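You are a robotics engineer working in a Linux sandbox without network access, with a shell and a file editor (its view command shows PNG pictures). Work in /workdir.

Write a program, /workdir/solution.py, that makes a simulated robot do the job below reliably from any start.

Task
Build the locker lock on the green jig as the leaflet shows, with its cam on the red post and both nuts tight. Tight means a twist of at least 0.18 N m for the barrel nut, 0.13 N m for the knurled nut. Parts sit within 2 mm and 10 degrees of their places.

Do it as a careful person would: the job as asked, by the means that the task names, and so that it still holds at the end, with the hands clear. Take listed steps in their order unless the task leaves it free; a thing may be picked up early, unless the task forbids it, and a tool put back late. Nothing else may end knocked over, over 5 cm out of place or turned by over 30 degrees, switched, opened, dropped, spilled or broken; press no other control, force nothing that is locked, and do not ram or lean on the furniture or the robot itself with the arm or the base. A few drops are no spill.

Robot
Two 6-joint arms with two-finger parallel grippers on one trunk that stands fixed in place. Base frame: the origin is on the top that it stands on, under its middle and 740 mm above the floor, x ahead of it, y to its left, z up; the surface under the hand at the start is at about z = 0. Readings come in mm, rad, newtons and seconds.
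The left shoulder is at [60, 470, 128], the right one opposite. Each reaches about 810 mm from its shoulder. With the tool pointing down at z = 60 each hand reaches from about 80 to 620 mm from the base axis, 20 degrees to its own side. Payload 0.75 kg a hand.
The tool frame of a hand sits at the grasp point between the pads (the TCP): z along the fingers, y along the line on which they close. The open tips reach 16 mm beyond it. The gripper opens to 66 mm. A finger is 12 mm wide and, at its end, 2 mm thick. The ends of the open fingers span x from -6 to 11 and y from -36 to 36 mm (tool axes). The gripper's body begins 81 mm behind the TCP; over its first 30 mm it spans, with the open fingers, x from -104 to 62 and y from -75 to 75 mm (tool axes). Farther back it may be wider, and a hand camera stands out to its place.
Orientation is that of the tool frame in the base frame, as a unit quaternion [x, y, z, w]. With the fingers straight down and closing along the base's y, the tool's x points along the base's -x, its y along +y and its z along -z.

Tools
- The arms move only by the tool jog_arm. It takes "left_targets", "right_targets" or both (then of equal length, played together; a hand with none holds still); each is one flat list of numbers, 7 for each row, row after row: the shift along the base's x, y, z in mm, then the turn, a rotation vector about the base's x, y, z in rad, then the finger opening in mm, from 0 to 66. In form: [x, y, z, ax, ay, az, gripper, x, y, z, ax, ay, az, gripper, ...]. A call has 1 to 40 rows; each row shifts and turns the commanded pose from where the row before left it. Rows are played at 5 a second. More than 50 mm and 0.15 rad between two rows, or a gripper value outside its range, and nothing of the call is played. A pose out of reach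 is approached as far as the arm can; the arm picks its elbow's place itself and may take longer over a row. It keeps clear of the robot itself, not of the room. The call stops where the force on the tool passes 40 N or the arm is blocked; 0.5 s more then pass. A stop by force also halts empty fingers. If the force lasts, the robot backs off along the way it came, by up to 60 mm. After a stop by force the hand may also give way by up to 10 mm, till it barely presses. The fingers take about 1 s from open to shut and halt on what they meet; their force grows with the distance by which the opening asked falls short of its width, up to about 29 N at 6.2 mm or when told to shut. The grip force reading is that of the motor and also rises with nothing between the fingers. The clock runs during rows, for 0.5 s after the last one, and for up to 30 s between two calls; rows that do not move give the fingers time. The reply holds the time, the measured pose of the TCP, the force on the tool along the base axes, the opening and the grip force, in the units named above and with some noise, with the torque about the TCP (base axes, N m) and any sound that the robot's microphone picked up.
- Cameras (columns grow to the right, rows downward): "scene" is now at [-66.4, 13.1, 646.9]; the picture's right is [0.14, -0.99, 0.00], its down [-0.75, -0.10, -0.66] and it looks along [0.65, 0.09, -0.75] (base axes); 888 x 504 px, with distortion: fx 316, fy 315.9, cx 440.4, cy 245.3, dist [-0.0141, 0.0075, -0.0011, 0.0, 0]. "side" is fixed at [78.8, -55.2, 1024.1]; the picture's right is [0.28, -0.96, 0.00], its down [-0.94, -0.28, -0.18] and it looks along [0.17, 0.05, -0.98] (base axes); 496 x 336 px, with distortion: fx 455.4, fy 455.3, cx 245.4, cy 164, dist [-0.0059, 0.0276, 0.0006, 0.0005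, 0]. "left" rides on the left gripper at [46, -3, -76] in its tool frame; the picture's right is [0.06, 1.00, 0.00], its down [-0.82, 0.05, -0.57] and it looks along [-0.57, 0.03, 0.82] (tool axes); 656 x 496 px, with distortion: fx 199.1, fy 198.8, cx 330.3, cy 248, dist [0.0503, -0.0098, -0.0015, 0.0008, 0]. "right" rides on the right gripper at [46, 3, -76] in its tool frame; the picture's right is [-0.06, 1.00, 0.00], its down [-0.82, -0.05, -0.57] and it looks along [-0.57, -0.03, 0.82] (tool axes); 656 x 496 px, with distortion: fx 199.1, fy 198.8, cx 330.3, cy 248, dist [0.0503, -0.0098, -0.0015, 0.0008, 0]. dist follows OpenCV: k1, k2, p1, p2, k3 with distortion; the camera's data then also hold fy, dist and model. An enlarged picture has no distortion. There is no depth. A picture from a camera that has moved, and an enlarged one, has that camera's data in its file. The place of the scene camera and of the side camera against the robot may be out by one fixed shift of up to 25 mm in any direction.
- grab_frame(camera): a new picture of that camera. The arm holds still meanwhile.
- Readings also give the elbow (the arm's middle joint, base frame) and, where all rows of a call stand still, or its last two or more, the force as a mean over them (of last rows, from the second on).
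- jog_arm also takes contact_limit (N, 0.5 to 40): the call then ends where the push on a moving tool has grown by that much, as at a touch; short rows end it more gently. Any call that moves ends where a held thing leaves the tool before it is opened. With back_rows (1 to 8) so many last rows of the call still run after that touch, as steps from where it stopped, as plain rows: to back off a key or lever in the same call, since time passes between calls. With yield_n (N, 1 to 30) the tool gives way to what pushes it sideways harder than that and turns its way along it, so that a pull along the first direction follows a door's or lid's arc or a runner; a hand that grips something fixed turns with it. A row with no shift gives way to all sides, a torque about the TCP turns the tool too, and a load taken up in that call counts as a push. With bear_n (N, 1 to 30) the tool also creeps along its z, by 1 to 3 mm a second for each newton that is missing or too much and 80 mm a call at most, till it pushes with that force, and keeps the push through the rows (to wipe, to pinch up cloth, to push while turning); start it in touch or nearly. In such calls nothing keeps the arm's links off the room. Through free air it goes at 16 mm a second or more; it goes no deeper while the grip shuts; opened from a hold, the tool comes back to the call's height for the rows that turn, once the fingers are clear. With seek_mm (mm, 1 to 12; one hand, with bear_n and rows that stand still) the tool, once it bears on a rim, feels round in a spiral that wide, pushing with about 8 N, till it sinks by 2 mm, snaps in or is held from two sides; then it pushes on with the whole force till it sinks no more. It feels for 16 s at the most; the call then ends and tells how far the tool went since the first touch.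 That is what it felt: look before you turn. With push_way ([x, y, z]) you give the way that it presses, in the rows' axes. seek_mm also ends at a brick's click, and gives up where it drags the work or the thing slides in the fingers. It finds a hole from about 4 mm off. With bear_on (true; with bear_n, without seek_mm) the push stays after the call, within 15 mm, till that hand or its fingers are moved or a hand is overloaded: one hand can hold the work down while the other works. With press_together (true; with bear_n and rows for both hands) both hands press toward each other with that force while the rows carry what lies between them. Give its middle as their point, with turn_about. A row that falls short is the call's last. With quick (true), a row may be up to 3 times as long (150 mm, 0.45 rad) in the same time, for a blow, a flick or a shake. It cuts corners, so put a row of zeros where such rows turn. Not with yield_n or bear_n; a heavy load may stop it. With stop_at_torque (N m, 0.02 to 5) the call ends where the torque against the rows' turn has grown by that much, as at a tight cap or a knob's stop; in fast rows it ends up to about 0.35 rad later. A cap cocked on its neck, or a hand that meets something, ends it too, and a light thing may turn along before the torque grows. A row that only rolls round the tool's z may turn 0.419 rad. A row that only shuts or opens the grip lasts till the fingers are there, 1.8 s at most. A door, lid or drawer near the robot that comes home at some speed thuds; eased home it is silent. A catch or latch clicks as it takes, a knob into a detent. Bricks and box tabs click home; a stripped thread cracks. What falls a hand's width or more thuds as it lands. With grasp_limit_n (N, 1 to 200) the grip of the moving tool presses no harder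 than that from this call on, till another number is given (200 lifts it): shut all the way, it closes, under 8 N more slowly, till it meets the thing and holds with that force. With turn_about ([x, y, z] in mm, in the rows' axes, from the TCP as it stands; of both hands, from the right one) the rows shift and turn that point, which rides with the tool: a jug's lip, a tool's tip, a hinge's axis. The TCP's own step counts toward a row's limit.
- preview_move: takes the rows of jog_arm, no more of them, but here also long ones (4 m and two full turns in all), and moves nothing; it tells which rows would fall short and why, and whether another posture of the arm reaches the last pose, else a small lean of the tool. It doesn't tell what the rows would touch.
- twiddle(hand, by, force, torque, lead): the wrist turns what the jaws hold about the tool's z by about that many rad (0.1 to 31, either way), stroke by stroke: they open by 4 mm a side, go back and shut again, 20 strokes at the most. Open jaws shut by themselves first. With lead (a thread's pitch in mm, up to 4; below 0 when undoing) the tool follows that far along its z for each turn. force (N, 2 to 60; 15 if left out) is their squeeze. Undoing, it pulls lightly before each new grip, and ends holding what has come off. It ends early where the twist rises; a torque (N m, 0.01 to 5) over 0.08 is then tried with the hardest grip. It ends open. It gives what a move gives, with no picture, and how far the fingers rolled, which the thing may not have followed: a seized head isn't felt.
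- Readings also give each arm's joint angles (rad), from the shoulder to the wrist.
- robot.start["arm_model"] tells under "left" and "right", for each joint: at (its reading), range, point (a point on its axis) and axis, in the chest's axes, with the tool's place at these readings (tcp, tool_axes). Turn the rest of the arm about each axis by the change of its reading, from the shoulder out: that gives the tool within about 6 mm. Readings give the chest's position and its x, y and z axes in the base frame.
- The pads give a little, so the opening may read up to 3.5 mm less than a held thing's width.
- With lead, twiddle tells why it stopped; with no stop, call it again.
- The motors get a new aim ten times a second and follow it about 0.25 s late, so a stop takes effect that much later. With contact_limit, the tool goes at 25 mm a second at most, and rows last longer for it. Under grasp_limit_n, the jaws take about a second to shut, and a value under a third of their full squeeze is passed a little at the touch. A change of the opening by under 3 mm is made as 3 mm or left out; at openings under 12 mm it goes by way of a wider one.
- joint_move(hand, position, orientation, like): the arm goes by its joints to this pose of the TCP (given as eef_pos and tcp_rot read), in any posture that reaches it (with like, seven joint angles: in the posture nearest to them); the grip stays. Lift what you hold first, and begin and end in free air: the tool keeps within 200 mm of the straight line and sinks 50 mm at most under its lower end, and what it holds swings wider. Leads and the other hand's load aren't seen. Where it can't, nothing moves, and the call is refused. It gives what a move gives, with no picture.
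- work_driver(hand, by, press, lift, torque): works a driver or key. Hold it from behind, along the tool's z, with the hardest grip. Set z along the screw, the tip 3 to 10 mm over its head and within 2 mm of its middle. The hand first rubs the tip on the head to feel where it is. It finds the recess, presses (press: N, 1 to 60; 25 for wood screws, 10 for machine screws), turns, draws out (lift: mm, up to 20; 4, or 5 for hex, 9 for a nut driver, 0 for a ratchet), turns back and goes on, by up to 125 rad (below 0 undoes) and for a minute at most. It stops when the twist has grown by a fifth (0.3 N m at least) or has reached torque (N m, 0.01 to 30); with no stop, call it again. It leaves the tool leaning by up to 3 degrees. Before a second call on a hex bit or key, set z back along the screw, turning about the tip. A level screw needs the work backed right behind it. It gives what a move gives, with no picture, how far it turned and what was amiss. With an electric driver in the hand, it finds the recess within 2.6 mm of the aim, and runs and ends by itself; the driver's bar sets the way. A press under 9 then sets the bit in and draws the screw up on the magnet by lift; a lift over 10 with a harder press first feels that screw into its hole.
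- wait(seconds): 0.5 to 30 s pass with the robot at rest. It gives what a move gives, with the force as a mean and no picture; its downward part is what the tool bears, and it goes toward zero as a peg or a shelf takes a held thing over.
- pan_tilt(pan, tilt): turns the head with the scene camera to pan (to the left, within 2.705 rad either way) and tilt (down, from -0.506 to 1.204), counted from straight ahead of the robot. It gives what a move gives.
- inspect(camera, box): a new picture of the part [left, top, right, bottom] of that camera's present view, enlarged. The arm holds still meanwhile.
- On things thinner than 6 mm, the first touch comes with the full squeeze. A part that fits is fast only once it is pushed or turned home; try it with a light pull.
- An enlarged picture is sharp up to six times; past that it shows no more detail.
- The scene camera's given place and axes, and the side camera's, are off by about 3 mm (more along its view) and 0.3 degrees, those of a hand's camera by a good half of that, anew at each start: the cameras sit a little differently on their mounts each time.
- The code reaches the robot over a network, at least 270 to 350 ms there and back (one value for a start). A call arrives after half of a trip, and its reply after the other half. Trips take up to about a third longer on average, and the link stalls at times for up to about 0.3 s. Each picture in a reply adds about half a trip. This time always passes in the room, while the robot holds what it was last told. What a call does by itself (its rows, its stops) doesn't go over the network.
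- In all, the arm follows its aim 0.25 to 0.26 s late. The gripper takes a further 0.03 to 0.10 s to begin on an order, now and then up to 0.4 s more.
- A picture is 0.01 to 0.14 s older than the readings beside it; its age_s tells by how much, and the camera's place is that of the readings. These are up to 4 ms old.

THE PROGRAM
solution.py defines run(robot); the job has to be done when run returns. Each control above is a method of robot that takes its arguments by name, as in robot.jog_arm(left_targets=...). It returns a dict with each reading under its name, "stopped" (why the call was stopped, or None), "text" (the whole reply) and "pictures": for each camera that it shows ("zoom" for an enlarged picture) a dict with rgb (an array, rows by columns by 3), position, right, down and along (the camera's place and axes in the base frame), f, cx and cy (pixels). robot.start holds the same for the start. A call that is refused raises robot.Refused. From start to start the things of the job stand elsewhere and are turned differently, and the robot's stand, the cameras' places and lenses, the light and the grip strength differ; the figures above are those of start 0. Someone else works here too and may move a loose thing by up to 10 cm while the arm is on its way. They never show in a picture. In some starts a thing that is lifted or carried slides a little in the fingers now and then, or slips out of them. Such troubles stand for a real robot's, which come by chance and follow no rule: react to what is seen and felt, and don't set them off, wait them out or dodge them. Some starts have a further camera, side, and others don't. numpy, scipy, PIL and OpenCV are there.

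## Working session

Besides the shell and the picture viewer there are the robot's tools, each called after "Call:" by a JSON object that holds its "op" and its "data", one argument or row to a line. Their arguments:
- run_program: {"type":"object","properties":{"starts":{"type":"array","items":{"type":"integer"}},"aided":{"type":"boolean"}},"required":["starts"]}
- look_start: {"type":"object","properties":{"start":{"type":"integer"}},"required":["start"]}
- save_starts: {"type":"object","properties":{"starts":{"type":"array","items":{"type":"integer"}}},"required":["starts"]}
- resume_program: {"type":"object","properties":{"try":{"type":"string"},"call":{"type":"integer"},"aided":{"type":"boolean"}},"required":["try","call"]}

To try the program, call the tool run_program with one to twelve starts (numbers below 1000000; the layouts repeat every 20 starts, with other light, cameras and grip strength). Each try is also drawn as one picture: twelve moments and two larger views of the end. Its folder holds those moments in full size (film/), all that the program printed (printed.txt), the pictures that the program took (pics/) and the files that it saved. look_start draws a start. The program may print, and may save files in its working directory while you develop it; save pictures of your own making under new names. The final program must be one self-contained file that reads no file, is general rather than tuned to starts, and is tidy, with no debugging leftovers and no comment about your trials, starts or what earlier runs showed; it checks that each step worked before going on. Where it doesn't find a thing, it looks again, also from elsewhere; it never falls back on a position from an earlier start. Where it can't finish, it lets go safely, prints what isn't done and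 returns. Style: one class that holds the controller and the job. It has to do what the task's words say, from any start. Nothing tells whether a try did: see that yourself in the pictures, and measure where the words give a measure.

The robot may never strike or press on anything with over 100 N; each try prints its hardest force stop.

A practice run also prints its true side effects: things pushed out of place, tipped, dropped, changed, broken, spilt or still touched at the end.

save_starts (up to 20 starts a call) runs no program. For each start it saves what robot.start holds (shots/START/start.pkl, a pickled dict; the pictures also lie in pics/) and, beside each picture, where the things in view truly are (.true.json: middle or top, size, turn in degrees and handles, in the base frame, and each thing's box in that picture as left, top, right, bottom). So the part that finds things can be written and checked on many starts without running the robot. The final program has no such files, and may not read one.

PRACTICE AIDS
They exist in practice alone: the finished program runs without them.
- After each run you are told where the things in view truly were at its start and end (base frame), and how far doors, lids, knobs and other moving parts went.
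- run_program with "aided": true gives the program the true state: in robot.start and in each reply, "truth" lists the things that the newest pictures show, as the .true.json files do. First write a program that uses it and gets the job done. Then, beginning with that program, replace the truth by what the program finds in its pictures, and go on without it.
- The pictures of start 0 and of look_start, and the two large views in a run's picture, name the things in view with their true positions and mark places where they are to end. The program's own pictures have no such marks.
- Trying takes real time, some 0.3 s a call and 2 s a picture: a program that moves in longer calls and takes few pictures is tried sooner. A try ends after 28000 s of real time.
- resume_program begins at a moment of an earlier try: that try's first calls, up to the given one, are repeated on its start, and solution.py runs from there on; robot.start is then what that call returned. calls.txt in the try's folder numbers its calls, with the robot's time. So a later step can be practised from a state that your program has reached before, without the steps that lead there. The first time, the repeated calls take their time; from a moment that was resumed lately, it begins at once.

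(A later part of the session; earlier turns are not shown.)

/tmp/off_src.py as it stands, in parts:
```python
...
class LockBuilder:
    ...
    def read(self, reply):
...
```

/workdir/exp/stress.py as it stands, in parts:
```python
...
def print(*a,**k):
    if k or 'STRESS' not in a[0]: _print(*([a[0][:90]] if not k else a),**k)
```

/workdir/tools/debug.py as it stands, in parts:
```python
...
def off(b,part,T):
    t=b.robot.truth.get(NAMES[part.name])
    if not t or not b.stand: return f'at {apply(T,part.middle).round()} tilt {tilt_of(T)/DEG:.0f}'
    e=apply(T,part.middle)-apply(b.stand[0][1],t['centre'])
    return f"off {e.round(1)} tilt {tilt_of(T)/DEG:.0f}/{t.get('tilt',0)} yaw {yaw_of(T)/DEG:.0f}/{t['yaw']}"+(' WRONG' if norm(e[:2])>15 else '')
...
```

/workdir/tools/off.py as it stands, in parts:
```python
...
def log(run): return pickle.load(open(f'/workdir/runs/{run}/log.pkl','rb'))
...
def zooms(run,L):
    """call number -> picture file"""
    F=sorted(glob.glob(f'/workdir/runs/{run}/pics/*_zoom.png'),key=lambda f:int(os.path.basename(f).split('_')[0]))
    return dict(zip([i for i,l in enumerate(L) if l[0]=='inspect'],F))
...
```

```bash
cd /workdir; sed -n 330,610p src/g_job.py
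```

```text
        view = self.view(arm, around((0, 0, 48), 25) if self.fitted else around((0, 0, 28), 55))
        found = search(view, model, [place @ spin(turn) for turn in (0, -0.12, 0.12)], 3,
                       (1.5, 1.5, 0.5, 0.003, 0.003, 0.1), screens, tries=6, least=0.1)
        dbg('lock', found.score, show(found.pose)); snap('lock', view, [(model, found.pose)], screens)  #D
        if found.score < 0.35:
            return target
        keyed = part.model is DRIVE or part.model is CAM
        return pose((*found.pose[:2, 3], 0), (0, 0, keyed * wrap(yaw_of(found.pose), np.pi / 2))) @ target

    def wiggle(self, arm, target, radius, twist):
        """Circles the held part about the target's axis while it bears lightly."""
        rates, used = self.rates(arm, arm.grip), [WAIST, SHOULDER, WRIST, ROLL]
        error = gap(self.held(arm), target)[[0, 1, 2, 5]] * (1, 1, 0, 1)
        aims, before = [], np.zeros(6)
        for angle, share in zip(np.arange(8) * 2 * np.pi / 6, [1] * 7 + [0]):
            change = np.zeros(6)
            sway = share * np.array([radius * np.cos(angle), radius * np.sin(angle), 0, twist * np.sin(2 * angle)])
            change[used] = np.linalg.solve(rates[[0, 1, 2, 5]][:, used], error + sway - (0, 0, 2.5, 0))
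            aims.append(self.aim(arm, arm.joints + change, change - before * (np.arange(6) != SHOULDER)))
            before = change
        self.play(arm, aims)
        dbg('  wiggle', radius, d6(gap(target, self.held(arm))), self.robot.last[arm.hand + '_force'][2])  #D

    def insert(self, arm, target):
        """Lowers the held part into the lock, feeling about for its way wherever it catches."""
        part = arm.part
        target = self.sight_lock(arm, target)
        self.glide(arm, rise(ABOVE - 5 - part.seat) @ target @ inv(arm.grip))
        self.check_grip(arm)
        targets = [target]
        if part.model is PLUG:
            # The slot is hidden under the plug and may run either way across its square.
            targets.append(target @ spin(-arm.side * np.copysign(np.pi / 2, arm.joints[ROLL])))
        for radii in ((0.5, 0.9), (0.7, 1.2, 1.7), (0.9, 1.5, 2.2)):
            for target in targets:
                entry = rise(part.entry - part.seat) @ target
                if self.fitted and self.held(arm)[2, 3] > STUD:
                    self.steer(arm, rise(STUD + 2 - part.seat) @ target, arm.grip, slack=0.7)
                    if part.width > 25 or part.model is BARREL:
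                        self.glide(arm, rise(6) @ entry @ inv(arm.grip), pace=4)
                else:
                    lifted = rise(max(part.entry + 4 - self.held(arm)[2, 3], 0)) @ self.tool(arm)
                    self.glide(arm, lifted, rise(4) @ entry @ inv(arm.grip), pace=8)
                    self.check_grip(arm)
                self.sink(arm, rise(3) @ entry, arm.grip)
                self.steer(arm, rise(2) @ entry, arm.grip)
                self.sink(arm, target, arm.grip)
                for radius in radii:
                    if self.held(arm)[2, 3] > part.past:
                        self.wiggle(arm, target, radius, 0.04 * radius * (not part.pitch))
                        self.sink(arm, target, arm.grip)
                self.check_grip(arm)
                dbg('inserted', part.name, show(self.held(arm)))  #D
                if self.held(arm)[2, 3] < part.past:
                    return
        raise RuntimeError(f"the {part.name} does not go on")

    def turned(self, arm):
        """The wrist's roll, counted in the sense that tightens a nut."""
        return -arm.side * arm.joints[ROLL]

    def grip_nut(self, arm, part, place, first):
        """Rolls the open hand back to the first turn and grips the nut on its thread. Returns the nut's pose."""
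        self.roll(arm, first - self.turned(arm))
        place = self.see_in_lock(arm, part, place)
        turn = yaw_of(self.tool(arm) @ DOWN) - (first - self.turned(arm))
        turn += wrap(yaw_of(place) + part.jaws[0] * DEG - turn, part.period) if part.jaws else 0
        target = pose((*place[:2, 3], max(place[2, 3] - 0.5, part.seat + 0.5))) @ inv(make_grip(part, turn))
        self.steer(arm, target, slack=0.7)
        self.set_jaws(arm, 0, grasp_limit_n=14 if part.jaws else 200)
        dbg('gripped', arm.width, d6(gap(target, self.tool(arm))))  #D
        if abs(arm.width + 0.5 - part.width) > 3:
            raise RuntimeError(f"the jaws missed the {part.name} on its thread")
        return place

    def tighten(self, arm, part, last):
        """Turns the nut on in small steps with the hardest grip, and tells how sure it is to be tight.

        That is 1 at about twice the twist that it needs, and a half if the jaws slip round it at an ample twist.
        """
        self.jog(arm, [np.zeros(6)] * 3, grasp_limit_n=200)
        torques, most = [0.0] * 3, 0.0
        while self.turned(arm) < last + 0.1 and len(torques) < 22 and np.mean(torques[-4:]) > most - 0.05:
            torques.append(self.roll(arm, 0.03)[arm.hand + "_wrist_torque"][2] - ROLL_FRICTION)
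            most = max(most, np.mean(torques[-4:]))
            dbg('  tighten', arm.joints[ROLL], torques[-1] + ROLL_FRICTION, 'lag', 1000 * gap(arm.reading, arm.command)[5], 'w', arm.width, show(self.tool(arm) @ DOWN), yaws(self, part))  #D
            if np.mean(torques[-2:]) > 1.9 * part.torque:
                return 1.0
        return 0.5 * (most > 1.15 * part.torque)

    def ease_back(self, arm, part):
        """Turns the tight nut back, with what it has dragged along, through the play that lets them go freely."""
        start, torques = self.turned(arm), [0.0]
        while start - self.turned(arm) < part.play and np.mean(torques[-2:]) > -part.torque and len(torques) < 9:
            torques.append(self.roll(arm, -0.025)[arm.hand + "_wrist_torque"][2])
            dbg('  ease', arm.joints[ROLL], torques[-1], 'lag', 1000 * gap(arm.reading, arm.command)[5], 'w', arm.width, show(self.tool(arm) @ DOWN), yaws(self, part))  #D

    def screw(self, arm, part, place):
        """Runs the nut down its thread stroke by stroke and tightens it. Returns where it is then seen."""
        first, last = self.stroke_range(arm, part)
        gripped, arm.part, tight = arm.part is part, None, 0.0
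        for _ in range(int(100 / (last - first - 1))):
            if not gripped:
                place = self.grip_nut(arm, part, place, first + 0.35)
            start, press = self.turned(arm), np.eye(6)[SHOULDER] * 0.002
            self.play(arm, [self.aim(arm, arm.joints + press, press)])
            free = (place[2, 3] - part.seat - 0.8) / part.pitch * 2 * np.pi
            stopped = self.roll(arm, last - start, 0.4 if free > last - start else 0.14, stop_at_torque=0.08)["stopped"]
            dbg('stroke', free, bool(stopped), arm.joints[ROLL], show(self.tool(arm) @ DOWN), 'w', arm.width, self.robot.last[arm.hand + '_wrist_torque'][2], self.robot.last[arm.hand + '_force'][2], yaws(self, part))  #D
            tight = tight + self.tighten(arm, part, last) if stopped else 0.0
            if tight >= 1:
                self.ease_back(arm, part)
            turn = self.turned(arm) - start
            place = rise(max(place[2, 3] - part.pitch * turn / (2 * np.pi), part.seat)) @ spin(yaw_of(place) - turn)
            self.set_jaws(arm, part.width + 15)
            gripped = False
            if stopped:
                self.glide(arm, rise(10) @ self.tool(arm), pace=5)
                self.reset_command(arm)
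            elif self.tool(arm)[2, 3] < part.seat + 18:
                self.glide(arm, rise(3) @ self.tool(arm))
            if tight >= 1:
                return self.see_in_lock(arm, part, place)
        raise RuntimeError(f"the {part.name} does not get tight")

    def straight(self, part, place):
        """Whether the part, at that place in the lock, is level, centred and turned as it should be."""
        turn = wrap(yaw_of(place), part.period) if part.period and not part.pitch else 0
        return norm(place[:2, 3]) < 2.5 and tilt_of(place) < 6 * DEG and abs(turn) < 8 * DEG

    def see_in_lock(self, arm, part, place):
        """The part's pose near that place in the lock, where it must be straight."""
        found = self.look_again(arm, part, place, 4, (1.5, 1.5, 3, 0.05, 0.05, 0.08))
        if found.score < 0.4 or not self.straight(part, found.pose):
            raise RuntimeError(f"the {part.name} is not straight in the lock")
        return found.pose

    def search_lock(self, arm, part):
        """Looks whether the part is on the lock. Returns its pose if it may stay; else it counts as loose."""
        self.make_way(arm)
        self.lying.pop(part.name, None)
        arm.opening, fits = min(part.width + 25, 66), [Record(score=0.0)]
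        stations = (rise(part.entry + 32) @ spin(turn * arm.side) @ DOWN for turn in (0, -1.2, -2.2, 0.9))
        for station in stations:
            if len(fits) < 3 and best(fits).score < 0.58 and self.reachable(arm, station):
                self.travel(arm, station)
                view = self.view(arm, around((0, 0, part.seat), 2 * part.size + 8))
                found = recognise(view, part, rise(part.entry), 12, self.screens(arm, part),
                                  heights=np.arange(part.seat, STUD + 2, 5) - part.entry)
                like = tint_match(view, part, found.pose, arm.table)
                dbg('search lock', part.name, found.score, like, show(found.pose), off(self, part, found.pose)); snap('search', view, [(part.model, found.pose)], self.screens(arm))  #D
                fits.append(Record(pose=found.pose, score=found.score * (0.25 + 0.75 * like)))
        found = best(fits)
        if found.score > 0.38:
            highest = part.past if part.pitch else part.seat + SEATED
            if self.straight(part, found.pose) and part.seat - SEATED < found.pose[2, 3] < highest:
                return found.pose
            self.lying[part.name] = found.pose
        return None

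    def undone(self):
        """Whether the part that was fitted last has come off its seat. It then counts as loose again."""
        part = PARTS[len(self.fitted) - 1]
        if not self.fitted or part.pitch or distance(self.loose(), 50 * UP) < 25:
            return False
        if self.search_lock(self.fitter, part) is not None:
            return False
        self.fitted.pop()
        return True

    def bring(self, part):
        """Fetches the part and puts it into the lock. Returns its pose there; a nut is still held."""
        for _ in range(4):
            arm = self.pick(part)
            target = self.plan_fit(arm)
            if target is not None:
                self.fitter = arm
                self.insert(arm, target)
                return self.held(arm) if part.pitch else self.see_in_lock(arm, part, self.release(arm))
            self.set_down(arm)
        raise RuntimeError(f"there is no good grip on the {part.name}")

    def mount(self, part):
        """Gets the part to its seat from wherever it is, and checks that it sits there."""
        place = self.search_lock(self.fitter, part) if self.fitter and part.name not in self.lying else None
        if place is None:
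            if self.fitter and self.undone():
                return
            place = self.bring(part)
        arm = self.fitter
        if part.pitch:
            place = self.screw(arm, part, place)
        dbg('RELEASED', part.name, show(place), off(self, part, place))  #D
        self.glide(arm, rise(ABOVE + 15 - self.tool(arm)[2, 3]) @ self.tool(arm))
        if abs(place[2, 3] - part.seat) > SEATED:
            raise RuntimeError(f"the {part.name} is not on its seat")
        self.fitted.append((part.model, rise(part.seat) @ spin(yaw_of(place))))
        extra(self, arm, part)  #D
        self.fitter = None

    def clear_away(self, part):
        """Moves the part off the jig if it lies where the door plate would be in the way."""
        self.locate(part)
        if beyond(PLATE.prisms[0].shape, apply(self.lying[part.name], part.middle)) < 22:
            self.set_down(self.pick(part))

    # ------------------------------------------------------------ the whole job

    def unfold(self, arm):
        """Swings the arm out of the scene camera's view, high above the bench."""
        self.reset_command(arm)
        goal = self.solve(arm, pose((345, 470 * arm.side, 175)) @ DOWN)
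        self.follow(arm, self.route(arm, np.linspace(self.via(arm, arm.joints, 200, (285, 285)), goal, 5), 30))
        arm.parked = True

    def recover(self, arm):
        """Brings the arm into free air with empty jaws, putting down what it still holds."""
        tool = self.tool(arm)
        if arm.parked or tool[2, 3] > 180 and not arm.part:
            return
        ways = [UP, unit(UP / 2 + unit((tool - arm.base)[:3, 3] * (1, 1, 0)))]
        if not arm.part:
            self.set_jaws(arm, arm.opening or arm.width + 8 * (arm.width > 2))
            ways.insert(0, -tool[:3, 2])
        for way in ways if tool[2, 3] < 120 else ():
            if self.reachable(arm, pose(HOVER * way) @ tool):
                self.glide(arm, pose(HOVER * way) @ tool, pace=8)
                break
        self.reset_command(arm)
        if arm.part:
            self.set_down(arm)

    def persist(self, attempts, step, *args):
        """Does the step, beginning anew from wherever things are when it goes wrong. Tells whether it worked."""
        self.tried, self.mistaken = [], []
        for _ in range(attempts):
            try:
                for arm in self.arms if self.upset else ():
                    self.recover(arm)
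                self.upset = False
                step(*args)
                return True
            except (RuntimeError, ValueError, self.robot.Refused) as trouble:
                print(f"Setback: {trouble}.")
                dbg('TROUBLE', trouble); trouble_dump(self, trouble)  #D
                self.upset = True
        return False

    def build(self):
        if not (all(self.persist(3, self.unfold, arm) for arm in self.arms) and self.persist(2, self.find_jig)):
            return
        self.furnish()
        self.find_leaflet()
        if not all(self.persist(3, self.calibrate, arm) for arm in self.arms):
            return
        self.furnish()
        for part in PARTS[3:]:
            self.persist(3, self.clear_away, part)
        for _ in range(2 * len(PARTS)):
            if len(self.fitted) < 8: dump(self, PARTS[len(self.fitted)].name.replace(' ', '_'))  #D
            if len(self.fitted) == len(PARTS) or not self.persist(12, self.mount, PARTS[len(self.fitted)]):
                return

    def run(self):
        self.build()
        for arm in self.arms:
            self.persist(3, self.park, arm)
        missing = [part.name for part in PARTS[len(self.fitted):]]
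        print("Not fitted: " + ", ".join(missing) + "." if missing else "The lock is built.")


def run(robot):
    LockBuilder(robot).run()
```

```bash
cd /workdir; cat tools/build.py; cat tools/ed.py; cat tools/replay.py; cat exp/stress.py; cat exp/common.py; ls tools exp runs | tr '\n' ' '
```

```text
"""build.py [experiment.py]  -> debug build ; build.py final -> clean build"""
import sys,glob,re
src=''.join(open(f).read() for f in sorted(glob.glob('/workdir/src/*.py')))
if sys.argv[1:2]==['final']:
    out=''.join(l for l in src.splitlines(True) if not l.rstrip().endswith('#D'))
else:
    out=src+'\n\n'+open('/workdir/tools/debug.py').read()+'\n'+(open(sys.argv[1]).read() if sys.argv[1:] else 'def job(robot): LockBuilder(robot).run()\n')+'''
def run(robot):
    robot=Spy(robot)
    try: job(robot)
    except BaseException:
        import traceback; dbg(traceback.format_exc()); print('END:',traceback.format_exc().splitlines()[-1][:150])
    finally: robot.save()
'''
compile(out,'solution.py','exec'); open('/workdir/solution.py','w').write(out); print(len(out.splitlines()),'lines')

import symtable,builtins
top=symtable.symtable(out,'s','exec'); G={x.get_name() for x in top.get_symbols() if x.is_assigned() or x.is_imported()}|set(dir(builtins))
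def walk(t):
    for x in t.get_symbols():
        if x.is_global() and x.is_referenced() and x.get_name() not in G: print('UNDEFINED',x.get_name(),'in',t.get_name())
    for c in t.get_children(): walk(c)
walk(top)
for m in set(re.findall(r'self\.(\w+)\(',out)):
    if f'def {m}(' not in out: print('NO METHOD',m)
for m in re.findall(r'def (\w+)\(',src):
    if len(re.findall(r'\b'+m+r'\b',src))<2 and m!='__init__': print('UNUSED',m)

import os,tempfile,pickle,runpy
if len(sys.argv)==1 or sys.argv[1]=='final':
    os.chdir(tempfile.mkdtemp())
    class R:
        start=pickle.load(open('/workdir/shots/0/start.pkl','rb')); n=0
        class Refused(Exception): pass
        def __getattr__(s,n):
            def f(**k):
                R.n+=1
                if R.n>5: raise KeyboardInterrupt('smoke ok')
                return {'stopped':None,'text':'',**R.start}
            return f
    try: runpy.run_path('/workdir/solution.py')['run'](R())
    except KeyboardInterrupt as e: print(e)
import re
def sub(f,a,b,n=1):
    s=open('/workdir/src/'+f).read(); assert s.count(a)>=1,(f,a[:60]); assert n==0 or s.count(a)==n,(f,a[:60],s.count(a))
    open('/workdir/src/'+f,'w').write(s.replace(a,b))
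def redo(f,name,new):
    """replace the def called name (method or function) by new"""
    s=open('/workdir/src/'+f).read()
    m=re.search(r'^( *)def '+name+r'\(',s,re.M); assert m,name
    ind=len(m.group(1)); rest=s[m.end():]
    e=re.search(r'\n+(?= {0,%d}\S)'%ind,rest); end=m.end()+e.start() if e else len(s.rstrip('\n'))
    open('/workdir/src/'+f,'w').write(s[:m.start()]+new.strip('\n')+s[end:] if new else s[:m.start()].rstrip('\n')+s[end:])
"""replay.py PATTERN: replays the start of logged runs (calibration and survey) with the present debug build"""
import sys,os,glob,pickle,json,cv2,tempfile,runpy,re
class Done(BaseException): pass
class Replay:
    class Refused(Exception): pass
    def __init__(s,d):
        s.L=pickle.load(open(d+'/log.pkl','rb')); s.i=0
        P=sorted(glob.glob(d+'/pics/*.png'),key=lambda f:int(os.path.basename(f).split('_')[0]))
        s.Z=dict(zip([i for i,l in enumerate(s.L) if l[0]=='inspect'],[f for f in P if 'zoom' in f]))
        s.S=[f for f in P if 'scene' in f]
        s.start={**s.L[0][2],'pictures':{c:s.pic(next(f for f in P if c in os.path.basename(f))) for c in ('scene','left','right')}}
    def pic(s,f):
        c=json.load(open(f[:-4]+'.json')); c['rgb']=cv2.imread(f)[:,:,::-1]; return c
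    def __getattr__(s,name):
        def f(**k):
            if name=='preview_move': return {'text':''}
            s.i+=1
            while s.L[s.i][0]=='preview_move': s.i+=1
            if name=='inspect' and k['camera']=='scene':
                near=[j for j in range(max(s.i-12,1),s.i+12) if s.L[j][0]=='inspect' and s.L[j][1]['camera']=='scene']
                j=min(near,key=lambda j:sum(abs(a-b) for a,b in zip(k['box'],s.L[j][1]['box']))+.01*abs(j-s.i)); s.i=j
            n,a,r,_=s.L[s.i]
            if n!=name: raise Done()
            r=dict(r)
            if n=='inspect': r['pictures']={'zoom':s.pic(s.Z[s.i])}
            if n=='grab_frame': r['pictures']={'scene':s.pic(s.S[-1])}
            return r
        return f
for d in sorted(glob.glob('/workdir/runs/'+sys.argv[1])):
    t='/tmp/rep/'+os.path.basename(d); os.makedirs(t,exist_ok=True); os.chdir(t); G=runpy.run_path('/workdir/solution.py')
    b=G['LockBuilder'](G['Spy'](Replay(d)))
    def stop(*a): raise Done()
    b.pick=stop
    try: b.build()
    except Done: pass
    def brief(f):
        out=[]
        for l in open(f):
            m=re.match(r'\[\d+\] (jig .* |leaflet |board \S+ |sight (?:left|right) .* |sight tips |found [a-z ]+ )([\d.]+)',l)
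            if m: out.append(m[1][0]+m[2][2:]+('!' if 'WRONG' in l or 'NOTHING' in l else ''))
            if 'found cam' in l: break
        return ' '.join(out)
    print(os.path.basename(d)); print('  ',brief(d+'/debug.txt')); print('  ',brief(t+'/debug.txt'),flush=True)
# drops parts on purpose at random moments, to exercise the recovery (development only)
class Stress(LockBuilder):
    rng=np.random.default_rng(START+int(time.time()))
    left=None; done=set()
    chance=float(next((f[5:] for f in FLAGS if f.startswith('drop=')),0.6))
    def way_out(self,arm):
        Stress.left=None
        if arm.part.name not in Stress.done:
            Stress.done.add(arm.part.name)
            if Stress.rng.random()<Stress.chance: Stress.left=int(Stress.rng.integers(5,30))
        return super().way_out(arm)
    def sink(self,*a,**k):
        Stress.left=None
        return super().sink(*a,**k)
    def jog(self,arm,steps,**o):
        if arm.part and Stress.left is not None:
            if Stress.left<len(steps):
                k=Stress.left; Stress.left=None
                st=list(steps[:k+2])+[np.zeros(6)]*max(0,k+2-len(steps))
                rows=[v for i,s in enumerate(st) for v in (*s.tolist(),0 if i<k-1 else min(arm.width+5,66))]
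                self.read(self.robot.jog_arm(**{arm.hand+'_targets':rows}))
                dbg('STRESS DROP',arm.part.name,show(self.held(arm)))
                self.read(self.robot.jog_arm(**{arm.hand+'_targets':[0.]*7*6}))
                self.reset_command(arm)
                name,arm.part=arm.part.name,None
                raise RuntimeError('STRESS '+name)
            Stress.left-=len(steps)
        return super().jog(arm,steps,**o)
def job(robot):
    Stress(robot).run()

_print=print
def print(*a,**k):
    if k or 'STRESS' not in a[0]: _print(*([a[0][:90]] if not k else a),**k)
def restore(robot,path):
    b=LockBuilder.__new__(LockBuilder); vars(b).update(pickle.load(open('/workdir/runs/'+path+'.pkl','rb'))); b.robot=robot; b.upset=False
    for a in b.arms:
        if a.part: a.part=[p for p in PARTS if p.name==a.part.name][0]
    b.fitted=[(p.model,T) for p,(_,T) in zip(PARTS,b.fitted)]
    if robot: b.read(robot.start)
    return b
exp: common.py e1.py e2.py e3.py e4.py e5.py e6.py prev.py stress.py  runs: 002_start0 003_start0 004_start0 005_start0 006_start0 007_start0 008_start1 008_start3 008_start4 008_start9 009_start16 010_start16 011_start16 012_start16 013_start16 014_start16 015_start16 016_start16 017_start16 018_start16 019_start16 021_start0 021_start1 021_start12 021_start2 021_start3 021_start4 021_start5 021_start9 022_start0 023_start4 024_start0 024_start1 024_start10 024_start11 024_start2 024_start4 024_start6 024_start7 024_start8 024_start9 025_start12 025_start13 025_start14 025_start15 025_start17 025_start18 025_start19 025_start2 025_start3 025_start4 025_start5 025_start7 026_start13 026_start24 026_start25 026_start29 026_start32 026_start34 026_start35 026_start36 026_start37 026_start38  tools: __pycache__ build.py cal_jig.py cal_parts.py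 cases.py debug.py dev.py drags.py ed.py explore.py f g last mont.py off.py replay.py spy.py t1.py t2.py t3.py t4.py t5.py t6.py t7.py 
```

```bash
cd /workdir; for d in /tmp/rep/*; do echo -n "$(basename $d): "; grep -h '^\[[0-9]*\] board' $d/debug.txt | head -3 | awk '{printf "%s %s (%s %s %s) | ", $3,$4,$5,$6,$NF}'; echo; done | cut -c1-170; cat tools/debug.py | head -80
```

```text
024_start1: 0.82 0.79 ([ -46.95 -0.]) | 0.70 0.80 ([ 9.29 -0.]) | 0.55 0.29 ([ 8.63 0.]) | 
026_start37: 0.83 0.88 ([ 57.6 -0.]) | 0.65 0.80 ([ 61.4 0.]) | 0.57 0.52 ([ 97.7 -0.]) | 
import time,pickle
_log=open('debug.txt','w'); _n=[0]
np.set_printoptions(suppress=True,linewidth=250,precision=2)
def dbg(*a):
    print(f'[{SPY[0].n if SPY else 0}]',*[f'{x:.2f}' if isinstance(x,(float,np.floating)) else x for x in a],file=_log,flush=True)
SPY=[]
def show(T): return f"{T[:3,3].round(2)} yaw {yaw_of(T)/DEG:.1f} lean {(T[:2,2]/DEG).round(1)}"
def d6(g): return np.r_[g[:3],g[3:]/DEG].round(2)
def said(r): return ' | '.join(l for l in r['text'].split('\n') if not l.startswith(('left_','right_','clock','chest','head pan','left joints','right joints','truth','stops so far','hardest press')))[:300]
def snap(name,view,items,screens=()):
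    im=(255*(np.clip(view.image,0,255)[:,:,::-1]/255)**.7).astype(np.uint8).copy()
    for (m,T),col in zip(items,[(0,255,0),(255,0,255),(0,255,255),(255,255,0),(0,0,255)]*5):
        for p in sketch(view,m,T,[s for s in screens if s[0] is not m]).pixels: cv2.circle(im,tuple(int(a) for a in np.round(p*16)),12,col,-1,cv2.LINE_AA,4)
    cv2.imwrite(f'o{SPY[0].n:04d}_{name.replace(" ","_")}.jpg',im)
class Spy:
    def __init__(s,robot):
        s._r=robot; s.start=robot.start; s.Refused=robot.Refused; s.log=[('start',{},{k:v for k,v in robot.start.items() if k!='pictures'},0)]; s.truth={t['name']:t for t in robot.start.get('truth') or []}; s.n=0; s.t0=time.time(); s.real=0; SPY.append(s); s.last=robot.start
    def __getattr__(s,name):
        f=getattr(s._r,name)
        def g(**k):
            t=time.time(); s.n+=1; r=f(**k); s.real+=time.time()-t
            s.log.append((name,k,{a:b for a,b in r.items() if a!='pictures'},time.time()-t))
            if 'clock' in r: s.last=r
            if isinstance(r.get('truth'),list): s.truth.update({t['name']:t for t in r['truth']})
            return r
        return g
    def save(s): pickle.dump(s.log,open('log.pkl','wb')); dbg('calls',s.n,'real',round(time.time()-s.t0),'in robot',round(s.real))
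NAMES=dict(zip([p.name for p in PARTS],['locker plug','threaded barrel','door plate','large washer','barrel nut','drive washer','locking cam','knurled nut']))
def off(b,part,T):
    t=b.robot.truth.get(NAMES[part.name])
    if not t or not b.stand: return f'at {apply(T,part.middle).round()} tilt {tilt_of(T)/DEG:.0f}'
    e=apply(T,part.middle)-apply(b.stand[0][1],t['centre'])
    return f"off {e.round(1)} tilt {tilt_of(T)/DEG:.0f}/{t.get('tilt',0)} yaw {yaw_of(T)/DEG:.0f}/{t['yaw']}"+(' WRONG' if norm(e[:2])>15 else '')
def dump(b,name):
    pickle.dump({k:({n:Record(**{**vars(c),'image':None}) for n,c in v.items()} if k=='cameras' else v) for k,v in vars(b).items() if k!='robot'},open(name+'.pkl','wb')); dbg('DUMP',name,'clock',b.robot.last['clock'])
def yaws(b,part): return [b.robot.truth.get(n,{}).get('yaw') for n in (NAMES[part.name],'locker plug','threaded barrel','drive washer','locking cam')]
import os,traceback
START=int(os.getcwd().split('start')[-1]) if 'start' in os.getcwd() else -1
FLAGS=open('/workdir/flags').read().split()
def trouble_dump(b,t):
    dump(b,f't{b.robot.n}')
    if not isinstance(t,RuntimeError): dbg(traceback.format_exc())
    _n[0]+='STRESS' not in str(t)
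    _n[0]+='nowhere' in str(t)
    if _n[0]>6: raise KeyboardInterrupt('too many troubles')
def extra(b,arm,part):
    if 'search' in FLAGS:
        keep=dict(b.lying)
        for p in PARTS[len(b.fitted)-1:len(b.fitted)+1]: b.search_lock(arm,p)
        b.lying=keep
if f'strip{START}' in FLAGS: PARTS[7].torque=0.8
```

```bash
cd /workdir; python - <<'E'
import glob,re,numpy as np
from collections import Counter
for d in sorted(glob.glob('runs/02[456]_*')):
    L=[l for l in open(d+'/debug.txt') if re.match(r'\[\d+\] board',l)]
    G={}
    for l in L:
        m=re.match(r'\[(\d+)\] board (\S+) (\S+) \[\s*(\S+)\s+(\S+).*yaw (\S+)',l)
        G.setdefault(m[1],[]).append(tuple(map(float,m.groups()[1:])))
    g=list(G.values())
    print(d[5:],len(g),' '.join(f'{a[1]:.2f}({a[2]:.0f},{a[3]:.0f},{a[4]:.0f})' for a in g[0]), '| min2',min(sorted(a[1] for a in x)[1] for x in g),'max3',max(min(a[1] for a in x) for x in g))
E
```

```text
024_start0 1 0.83(-3,-180,10) 0.83(48,238,158) 0.83(48,238,158) | min2 0.83 max3 0.83
024_start1 1 0.79(-47,-208,164) 0.80(9,238,1) 0.45(9,271,1) | min2 0.79 max3 0.45
024_start10 1 0.77(-88,-193,8) 0.83(74,180,167) 0.49(82,212,167) | min2 0.77 max3 0.49
024_start11 2 0.81(59,-234,160) 0.81(-85,183,16) 0.13(62,-464,157) | min2 0.81 max3 0.13
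024_start2 1 0.81(64,-175,7) 0.76(-47,210,2) 0.12(236,-460,153) | min2 0.76 max3 0.12
024_start4 1 0.82(21,-215,-0) 0.66(4,211,-3) 0.08(235,430,30) | min2 0.66 max3 0.08
024_start6 1 0.90(-33,-238,3) 0.75(-92,212,16) 0.12(42,435,135) | min2 0.75 max3 0.12
024_start7 10 0.81(-79,-214,26) 0.69(-10,193,153) 0.46(4,152,63) | min2 0.69 max3 0.46
024_start8 1 0.84(38,-182,166) 0.81(20,200,-0) 0.56(20,153,0) | min2 0.81 max3 0.56
024_start9 3 0.85(-84,-165,166) 0.81(50,226,36) 0.81(50,226,36) | min2 0.81 max3 0.82
025_start12 2 0.83(4,-180,173) 0.75(-18,228,151) 0.08(246,454,118) | min2 0.75 max3 0.09
025_start13 7 0.85(-113,-217,24) 0.74(-29,209,174) 0.39(-26,242,174) | min2 0.74 max3 0.39
025_start14 15 0.79(25,-225,-6) 0.77(21,241,15) 0.45(12,272,15) | min2 0.77 max3 0.45
025_start15 4 0.84(20,-196,162) 0.82(26,219,31) 0.82(26,219,31) | min2 0.82 max3 0.82
025_start17 12 0.85(57,-240,26) 0.81(62,199,13) 0.50(98,176,103) | min2 0.81 max3 0.5
025_start18 13 0.83(-20,-173,177) 0.71(-101,177,160) 0.11(204,416,89) | min2 0.71 max3 0.11
025_start19 6 0.80(53,-236,160) 0.73(-111,124,166) 0.10(58,434,147) | min2 0.73 max3 0.5
025_start2 6 0.81(64,-174,7) 0.76(-47,209,2) 0.12(226,-455,155) | min2 0.76 max3 0.44
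025_start3 7 0.88(62,-223,159) 0.77(-7,213,3) 0.11(227,431,29) | min2 0.73 max3 0.11
025_start4 14 0.80(21,-215,180) 0.65(4,211,-3) 0.12(235,454,62) | min2 0.65 max3 0.15
025_start5 5 0.77(36,-226,177) 0.78(14,171,0) 0.61(14,153,0) | min2 0.77 max3 0.61
025_start7 6 0.81(-79,-214,26) 0.69(-10,193,153) 0.46(4,152,63) | min2 0.61 max3 0.46
026_start13 8 0.85(-113,-217,24) 0.74(-29,209,174) 0.39(-26,242,174) | min2 0.74 max3 0.39
026_start24 4 0.79(21,-215,-0) 0.69(4,211,-3) 0.11(249,445,53) | min2 0.66 max3 0.12
026_start25 6 0.81(37,-226,-3) 0.82(15,170,-180) 0.11(204,432,94) | min2 0.81 max3 0.13
026_start29 6 0.85(-84,-165,166) 0.79(50,226,36) 0.79(50,226,36) | min2 0.79 max3 0.8
026_start32 4 0.85(4,-180,173) 0.81(-18,228,151) 0.13(232,-454,170) | min2 0.81 max3 0.13
026_start34 7 0.81(25,-225,174) 0.85(21,241,15) 0.51(12,272,15) | min2 0.75 max3 0.51
026_start35 8 0.81(20,-196,162) 0.79(26,219,31) 0.22(204,435,27) | min2 0.78 max3 0.23
026_start36 6 0.79(33,-183,4) 0.77(-61,172,12) 0.12(184,329,111) | min2 0.77 max3 0.47
026_start37 10 0.88(58,-241,26) 0.80(61,199,13) 0.52(98,176,103) | min2 0.7 max3 0.52
026_start38 2 0.82(-20,-173,-3) 0.70(-101,177,160) 0.10(27,440,150) | min2 0.7 max3 0.1
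```

```bash
cd /workdir; cat tools/off.py; grep -n 'barrel' /tmp/rep/024_start1/debug.txt | head; grep -n 'cand barrel \|found barrel 0' runs/024_start1/debug.txt | head
```

```text
"""offline access to the builder: b=state(run,name); at(b,L,call)"""
import sys,glob,pickle,os
import numpy as np
np.set_printoptions(suppress=True,linewidth=220,precision=2)
_src=''.join(l for f in sorted(glob.glob('/workdir/src/*.py')) for l in open(f) if not l.rstrip().endswith('#D'))
open('/tmp/off_src.py','w').write(_src); exec(compile(_src,'/tmp/off_src.py','exec'),globals())
exec(open('/workdir/exp/common.py').read(),globals())
def log(run): return pickle.load(open(f'/workdir/runs/{run}/log.pkl','rb'))
def at(b,L,i):
    while 'left_eef_pos' not in L[i][2]: i-=1
    b.read(L[i][2])
def show(T): return f"{T[:3,3].round(1)} yaw {yaw_of(T)/DEG:.1f} lean {(T[:2,2]/DEG).round(1)}"
def d6(g): return np.r_[g[:3],g[3:]/DEG].round(2)
import json,cv2
def load(path):
    path=path.replace('.png','').replace('.json','')
    c=json.load(open(path+'.json')); c['rgb']=cv2.imread(path+'.png')[:,:,::-1]; return make_view(c)
def zooms(run,L):
    """call number -> picture file"""
    F=sorted(glob.glob(f'/workdir/runs/{run}/pics/*_zoom.png'),key=lambda f:int(os.path.basename(f).split('_')[0]))
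    return dict(zip([i for i,l in enumerate(L) if l[0]=='inspect'],F))
def view_at(b,L,Z,i):
    at(b,L,i); cam=L[i][1]['camera']; arm=next((a for a in b.arms if a.hand==cam),None)
    v=load(Z[i]); v.frame=b.tool(arm)@arm.mount if arm else b.scene_base@b.head
    return v,arm
_d=open('/workdir/tools/dev.py').read(); exec(_d[_d.index('def draw'):_d.index('def show')])
class Fake:
    class Refused(Exception): pass
    def preview_move(s,**k): return {'text':''}
58:[44]   cand barrel nut 0.290 0.81 0.96 off [ 7.8 -1.  -0.5] tilt 0/0 yaw -17/103.0
59:[45]   cand barrel nut 0.233 0.40 0.00 off [-135.6 -199.2   10.2] tilt 11/0 yaw 67/103.0 WRONG
60:[46]   cand barrel nut 0.161 0.81 0.97 off [ 7.7 -1.1 -0.5] tilt 0/0 yaw 103/103.0
61:[46] found barrel nut 0.80 off [ 7.7 -1.1 -0.5] tilt 0/0 yaw 103/103.0
76:[57]   cand barrel 0.387 0.75 0.15 off [ 8.3 -0.1 -0.3] tilt 0/0 yaw 120/30.0
77:[58]   cand barrel 0.200 0.23 0.20 off [  29.2 -413.1    9.7] tilt 0/0 yaw 176/30.0 WRONG
78:[59]   cand barrel 0.095 0.17 0.01 off [  97.  -421.5   17.6] tilt 56/0 yaw -20/30.0 WRONG
79:[60]   cand barrel 0.073 0.62 0.96 off [298.1  78.9   7.3] tilt 51/0 yaw -144/30.0 WRONG
80:[60] found barrel 0.61 off [298.1  78.9   7.3] tilt 51/0 yaw -144/30.0 WRONG
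48:[44]   cand barrel nut 0.290 0.81 0.96 off [ 7.7 -1.  -0.5] tilt 0/0 yaw -17/103.0
49:[45]   cand barrel nut 0.233 0.43 0.08 off [-136.1 -199.2    7.5] tilt 0/0 yaw 67/103.0 WRONG
50:[46]   cand barrel nut 0.161 0.81 0.97 off [ 7.6 -1.1 -0.5] tilt 0/0 yaw 103/103.0
66:[57]   cand barrel 0.387 0.75 0.37 off [ 8.4 -0.  -0.5] tilt 0/0 yaw 120/30.0
67:[58]   cand barrel 0.200 0.24 0.19 off [  28.9 -413.     9.5] tilt 0/0 yaw 93/30.0 WRONG
68:[58] found barrel 0.52 off [ 8.4 -0.  -0.5] tilt 0/0 yaw 120/30.0
```

```bash
cd /workdir; grep -h 'cand barrel [0-9]' runs/02[456]*/debug.txt | grep -v WRONG | awk '{print $5,$6}' | sort -k2 -n | awk '{a[NR]=$0} END{for(i=1;i<=NR;i+=int(NR/25)) printf "%s; ", a[i]; print NR}'; for p in 'large washer' cam; do grep -h "cand $p [0-9]" runs/02[456]*/debug.txt | grep -v WRONG | sed 's/large washer/w/' | awk '{print $5,$6}' | sort -k2 -n | awk '{a[NR]=$0} END{for(i=1;i<=NR;i+=int(NR/25)) printf "%s; ", a[i]; print NR}'; done
python - <<'E'
exec(open('tools/off.py').read())
run='024_start1'; L=log(run); Z=zooms(run,L)
im=cv2.imread(Z[57]); print(im.shape); h,w=im.shape[:2]
print(im[h//2-40:h//2+40:8,w//2-40:w//2+40:16,::-1].reshape(10,-1)); print(im[20,20,::-1])
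cv2.imwrite('/tmp/a.png',np.hstack([im,cv2.imread(Z[58])])[::2,::2])
E
```

```text
0.75 0.37; 0.59 0.69; 0.28 0.79; 0.56 0.80; 0.67 0.83; 0.53 0.86; 0.49 0.87; 0.62 0.87; 0.52 0.88; 0.62 0.88; 0.62 0.89; 0.64 0.90; 0.61 0.91; 0.65 0.92; 0.63 0.93; 0.49 0.94; 0.61 0.94; 0.55 0.95; 0.61 0.95; 0.54 0.96; 0.56 0.96; 0.60 0.96; 0.65 0.96; 0.56 0.97; 0.57 0.97; 0.63 0.97; 0.56 0.98; 0.63 0.99; 191
0.28 0.69; 0.79 0.77; 0.76 0.79; 0.79 0.80; 0.84 0.80; 0.34 0.81; 0.76 0.81; 0.74 0.82; 0.76 0.82; 0.78 0.82; 0.78 0.82; 0.83 0.82; 0.75 0.83; 0.78 0.83; 0.38 0.84; 0.78 0.84; 0.82 0.84; 0.84 0.84; 0.76 0.85; 0.80 0.85; 0.83 0.85; 0.84 0.85; 0.31 0.86; 0.81 0.86; 0.30 0.87; 0.45 0.90; 129
0.38 0.00; 0.52 0.97; 0.65 0.98; 0.47 1.00; 0.71 1.00; 0.73 1.00; 0.75 1.00; 0.77 1.00; 0.77 1.00; 0.78 1.00; 0.79 1.00; 0.80 1.00; 0.81 1.00; 0.82 1.00; 0.83 1.00; 0.83 1.00; 0.84 1.00; 0.84 1.00; 0.85 1.00; 0.85 1.00; 0.86 1.00; 0.87 1.00; 0.89 1.00; 0.90 1.00; 0.90 1.00; 0.91 1.00; 331
(505, 888, 3)
[[155 149 118 251 250 228 232 226 208 188 185 163 217 211 190]
 [255 255 233 103  95  73  97  91  68 255 255 241 255 255 247]
 [181 177 156 102  94  71  73  68  49  66  60  45 113 105  86]
 [105  96  72 105  99  75  53  49  40  65  59  48 129 120  95]
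 [109  99  80  75  73  55 100  93  78  87  81  66 129 121  92]
 [105  97  75  82  77  63  94  91  74  89  83  70 124 119  93]
 [255 255 248  94  90  74 101  97  78 255 255 255 118 115  90]
 [221 219 202 134 131 120 255 255 254 115 109  84 119 109  87]
 [244 237 220 108 100  77 111 104  84 103  97  76 158 154 136]
 [254 251 230 111 105  76 104  98  76 108 103  83 251 248 231]]
[95 75 52]
```

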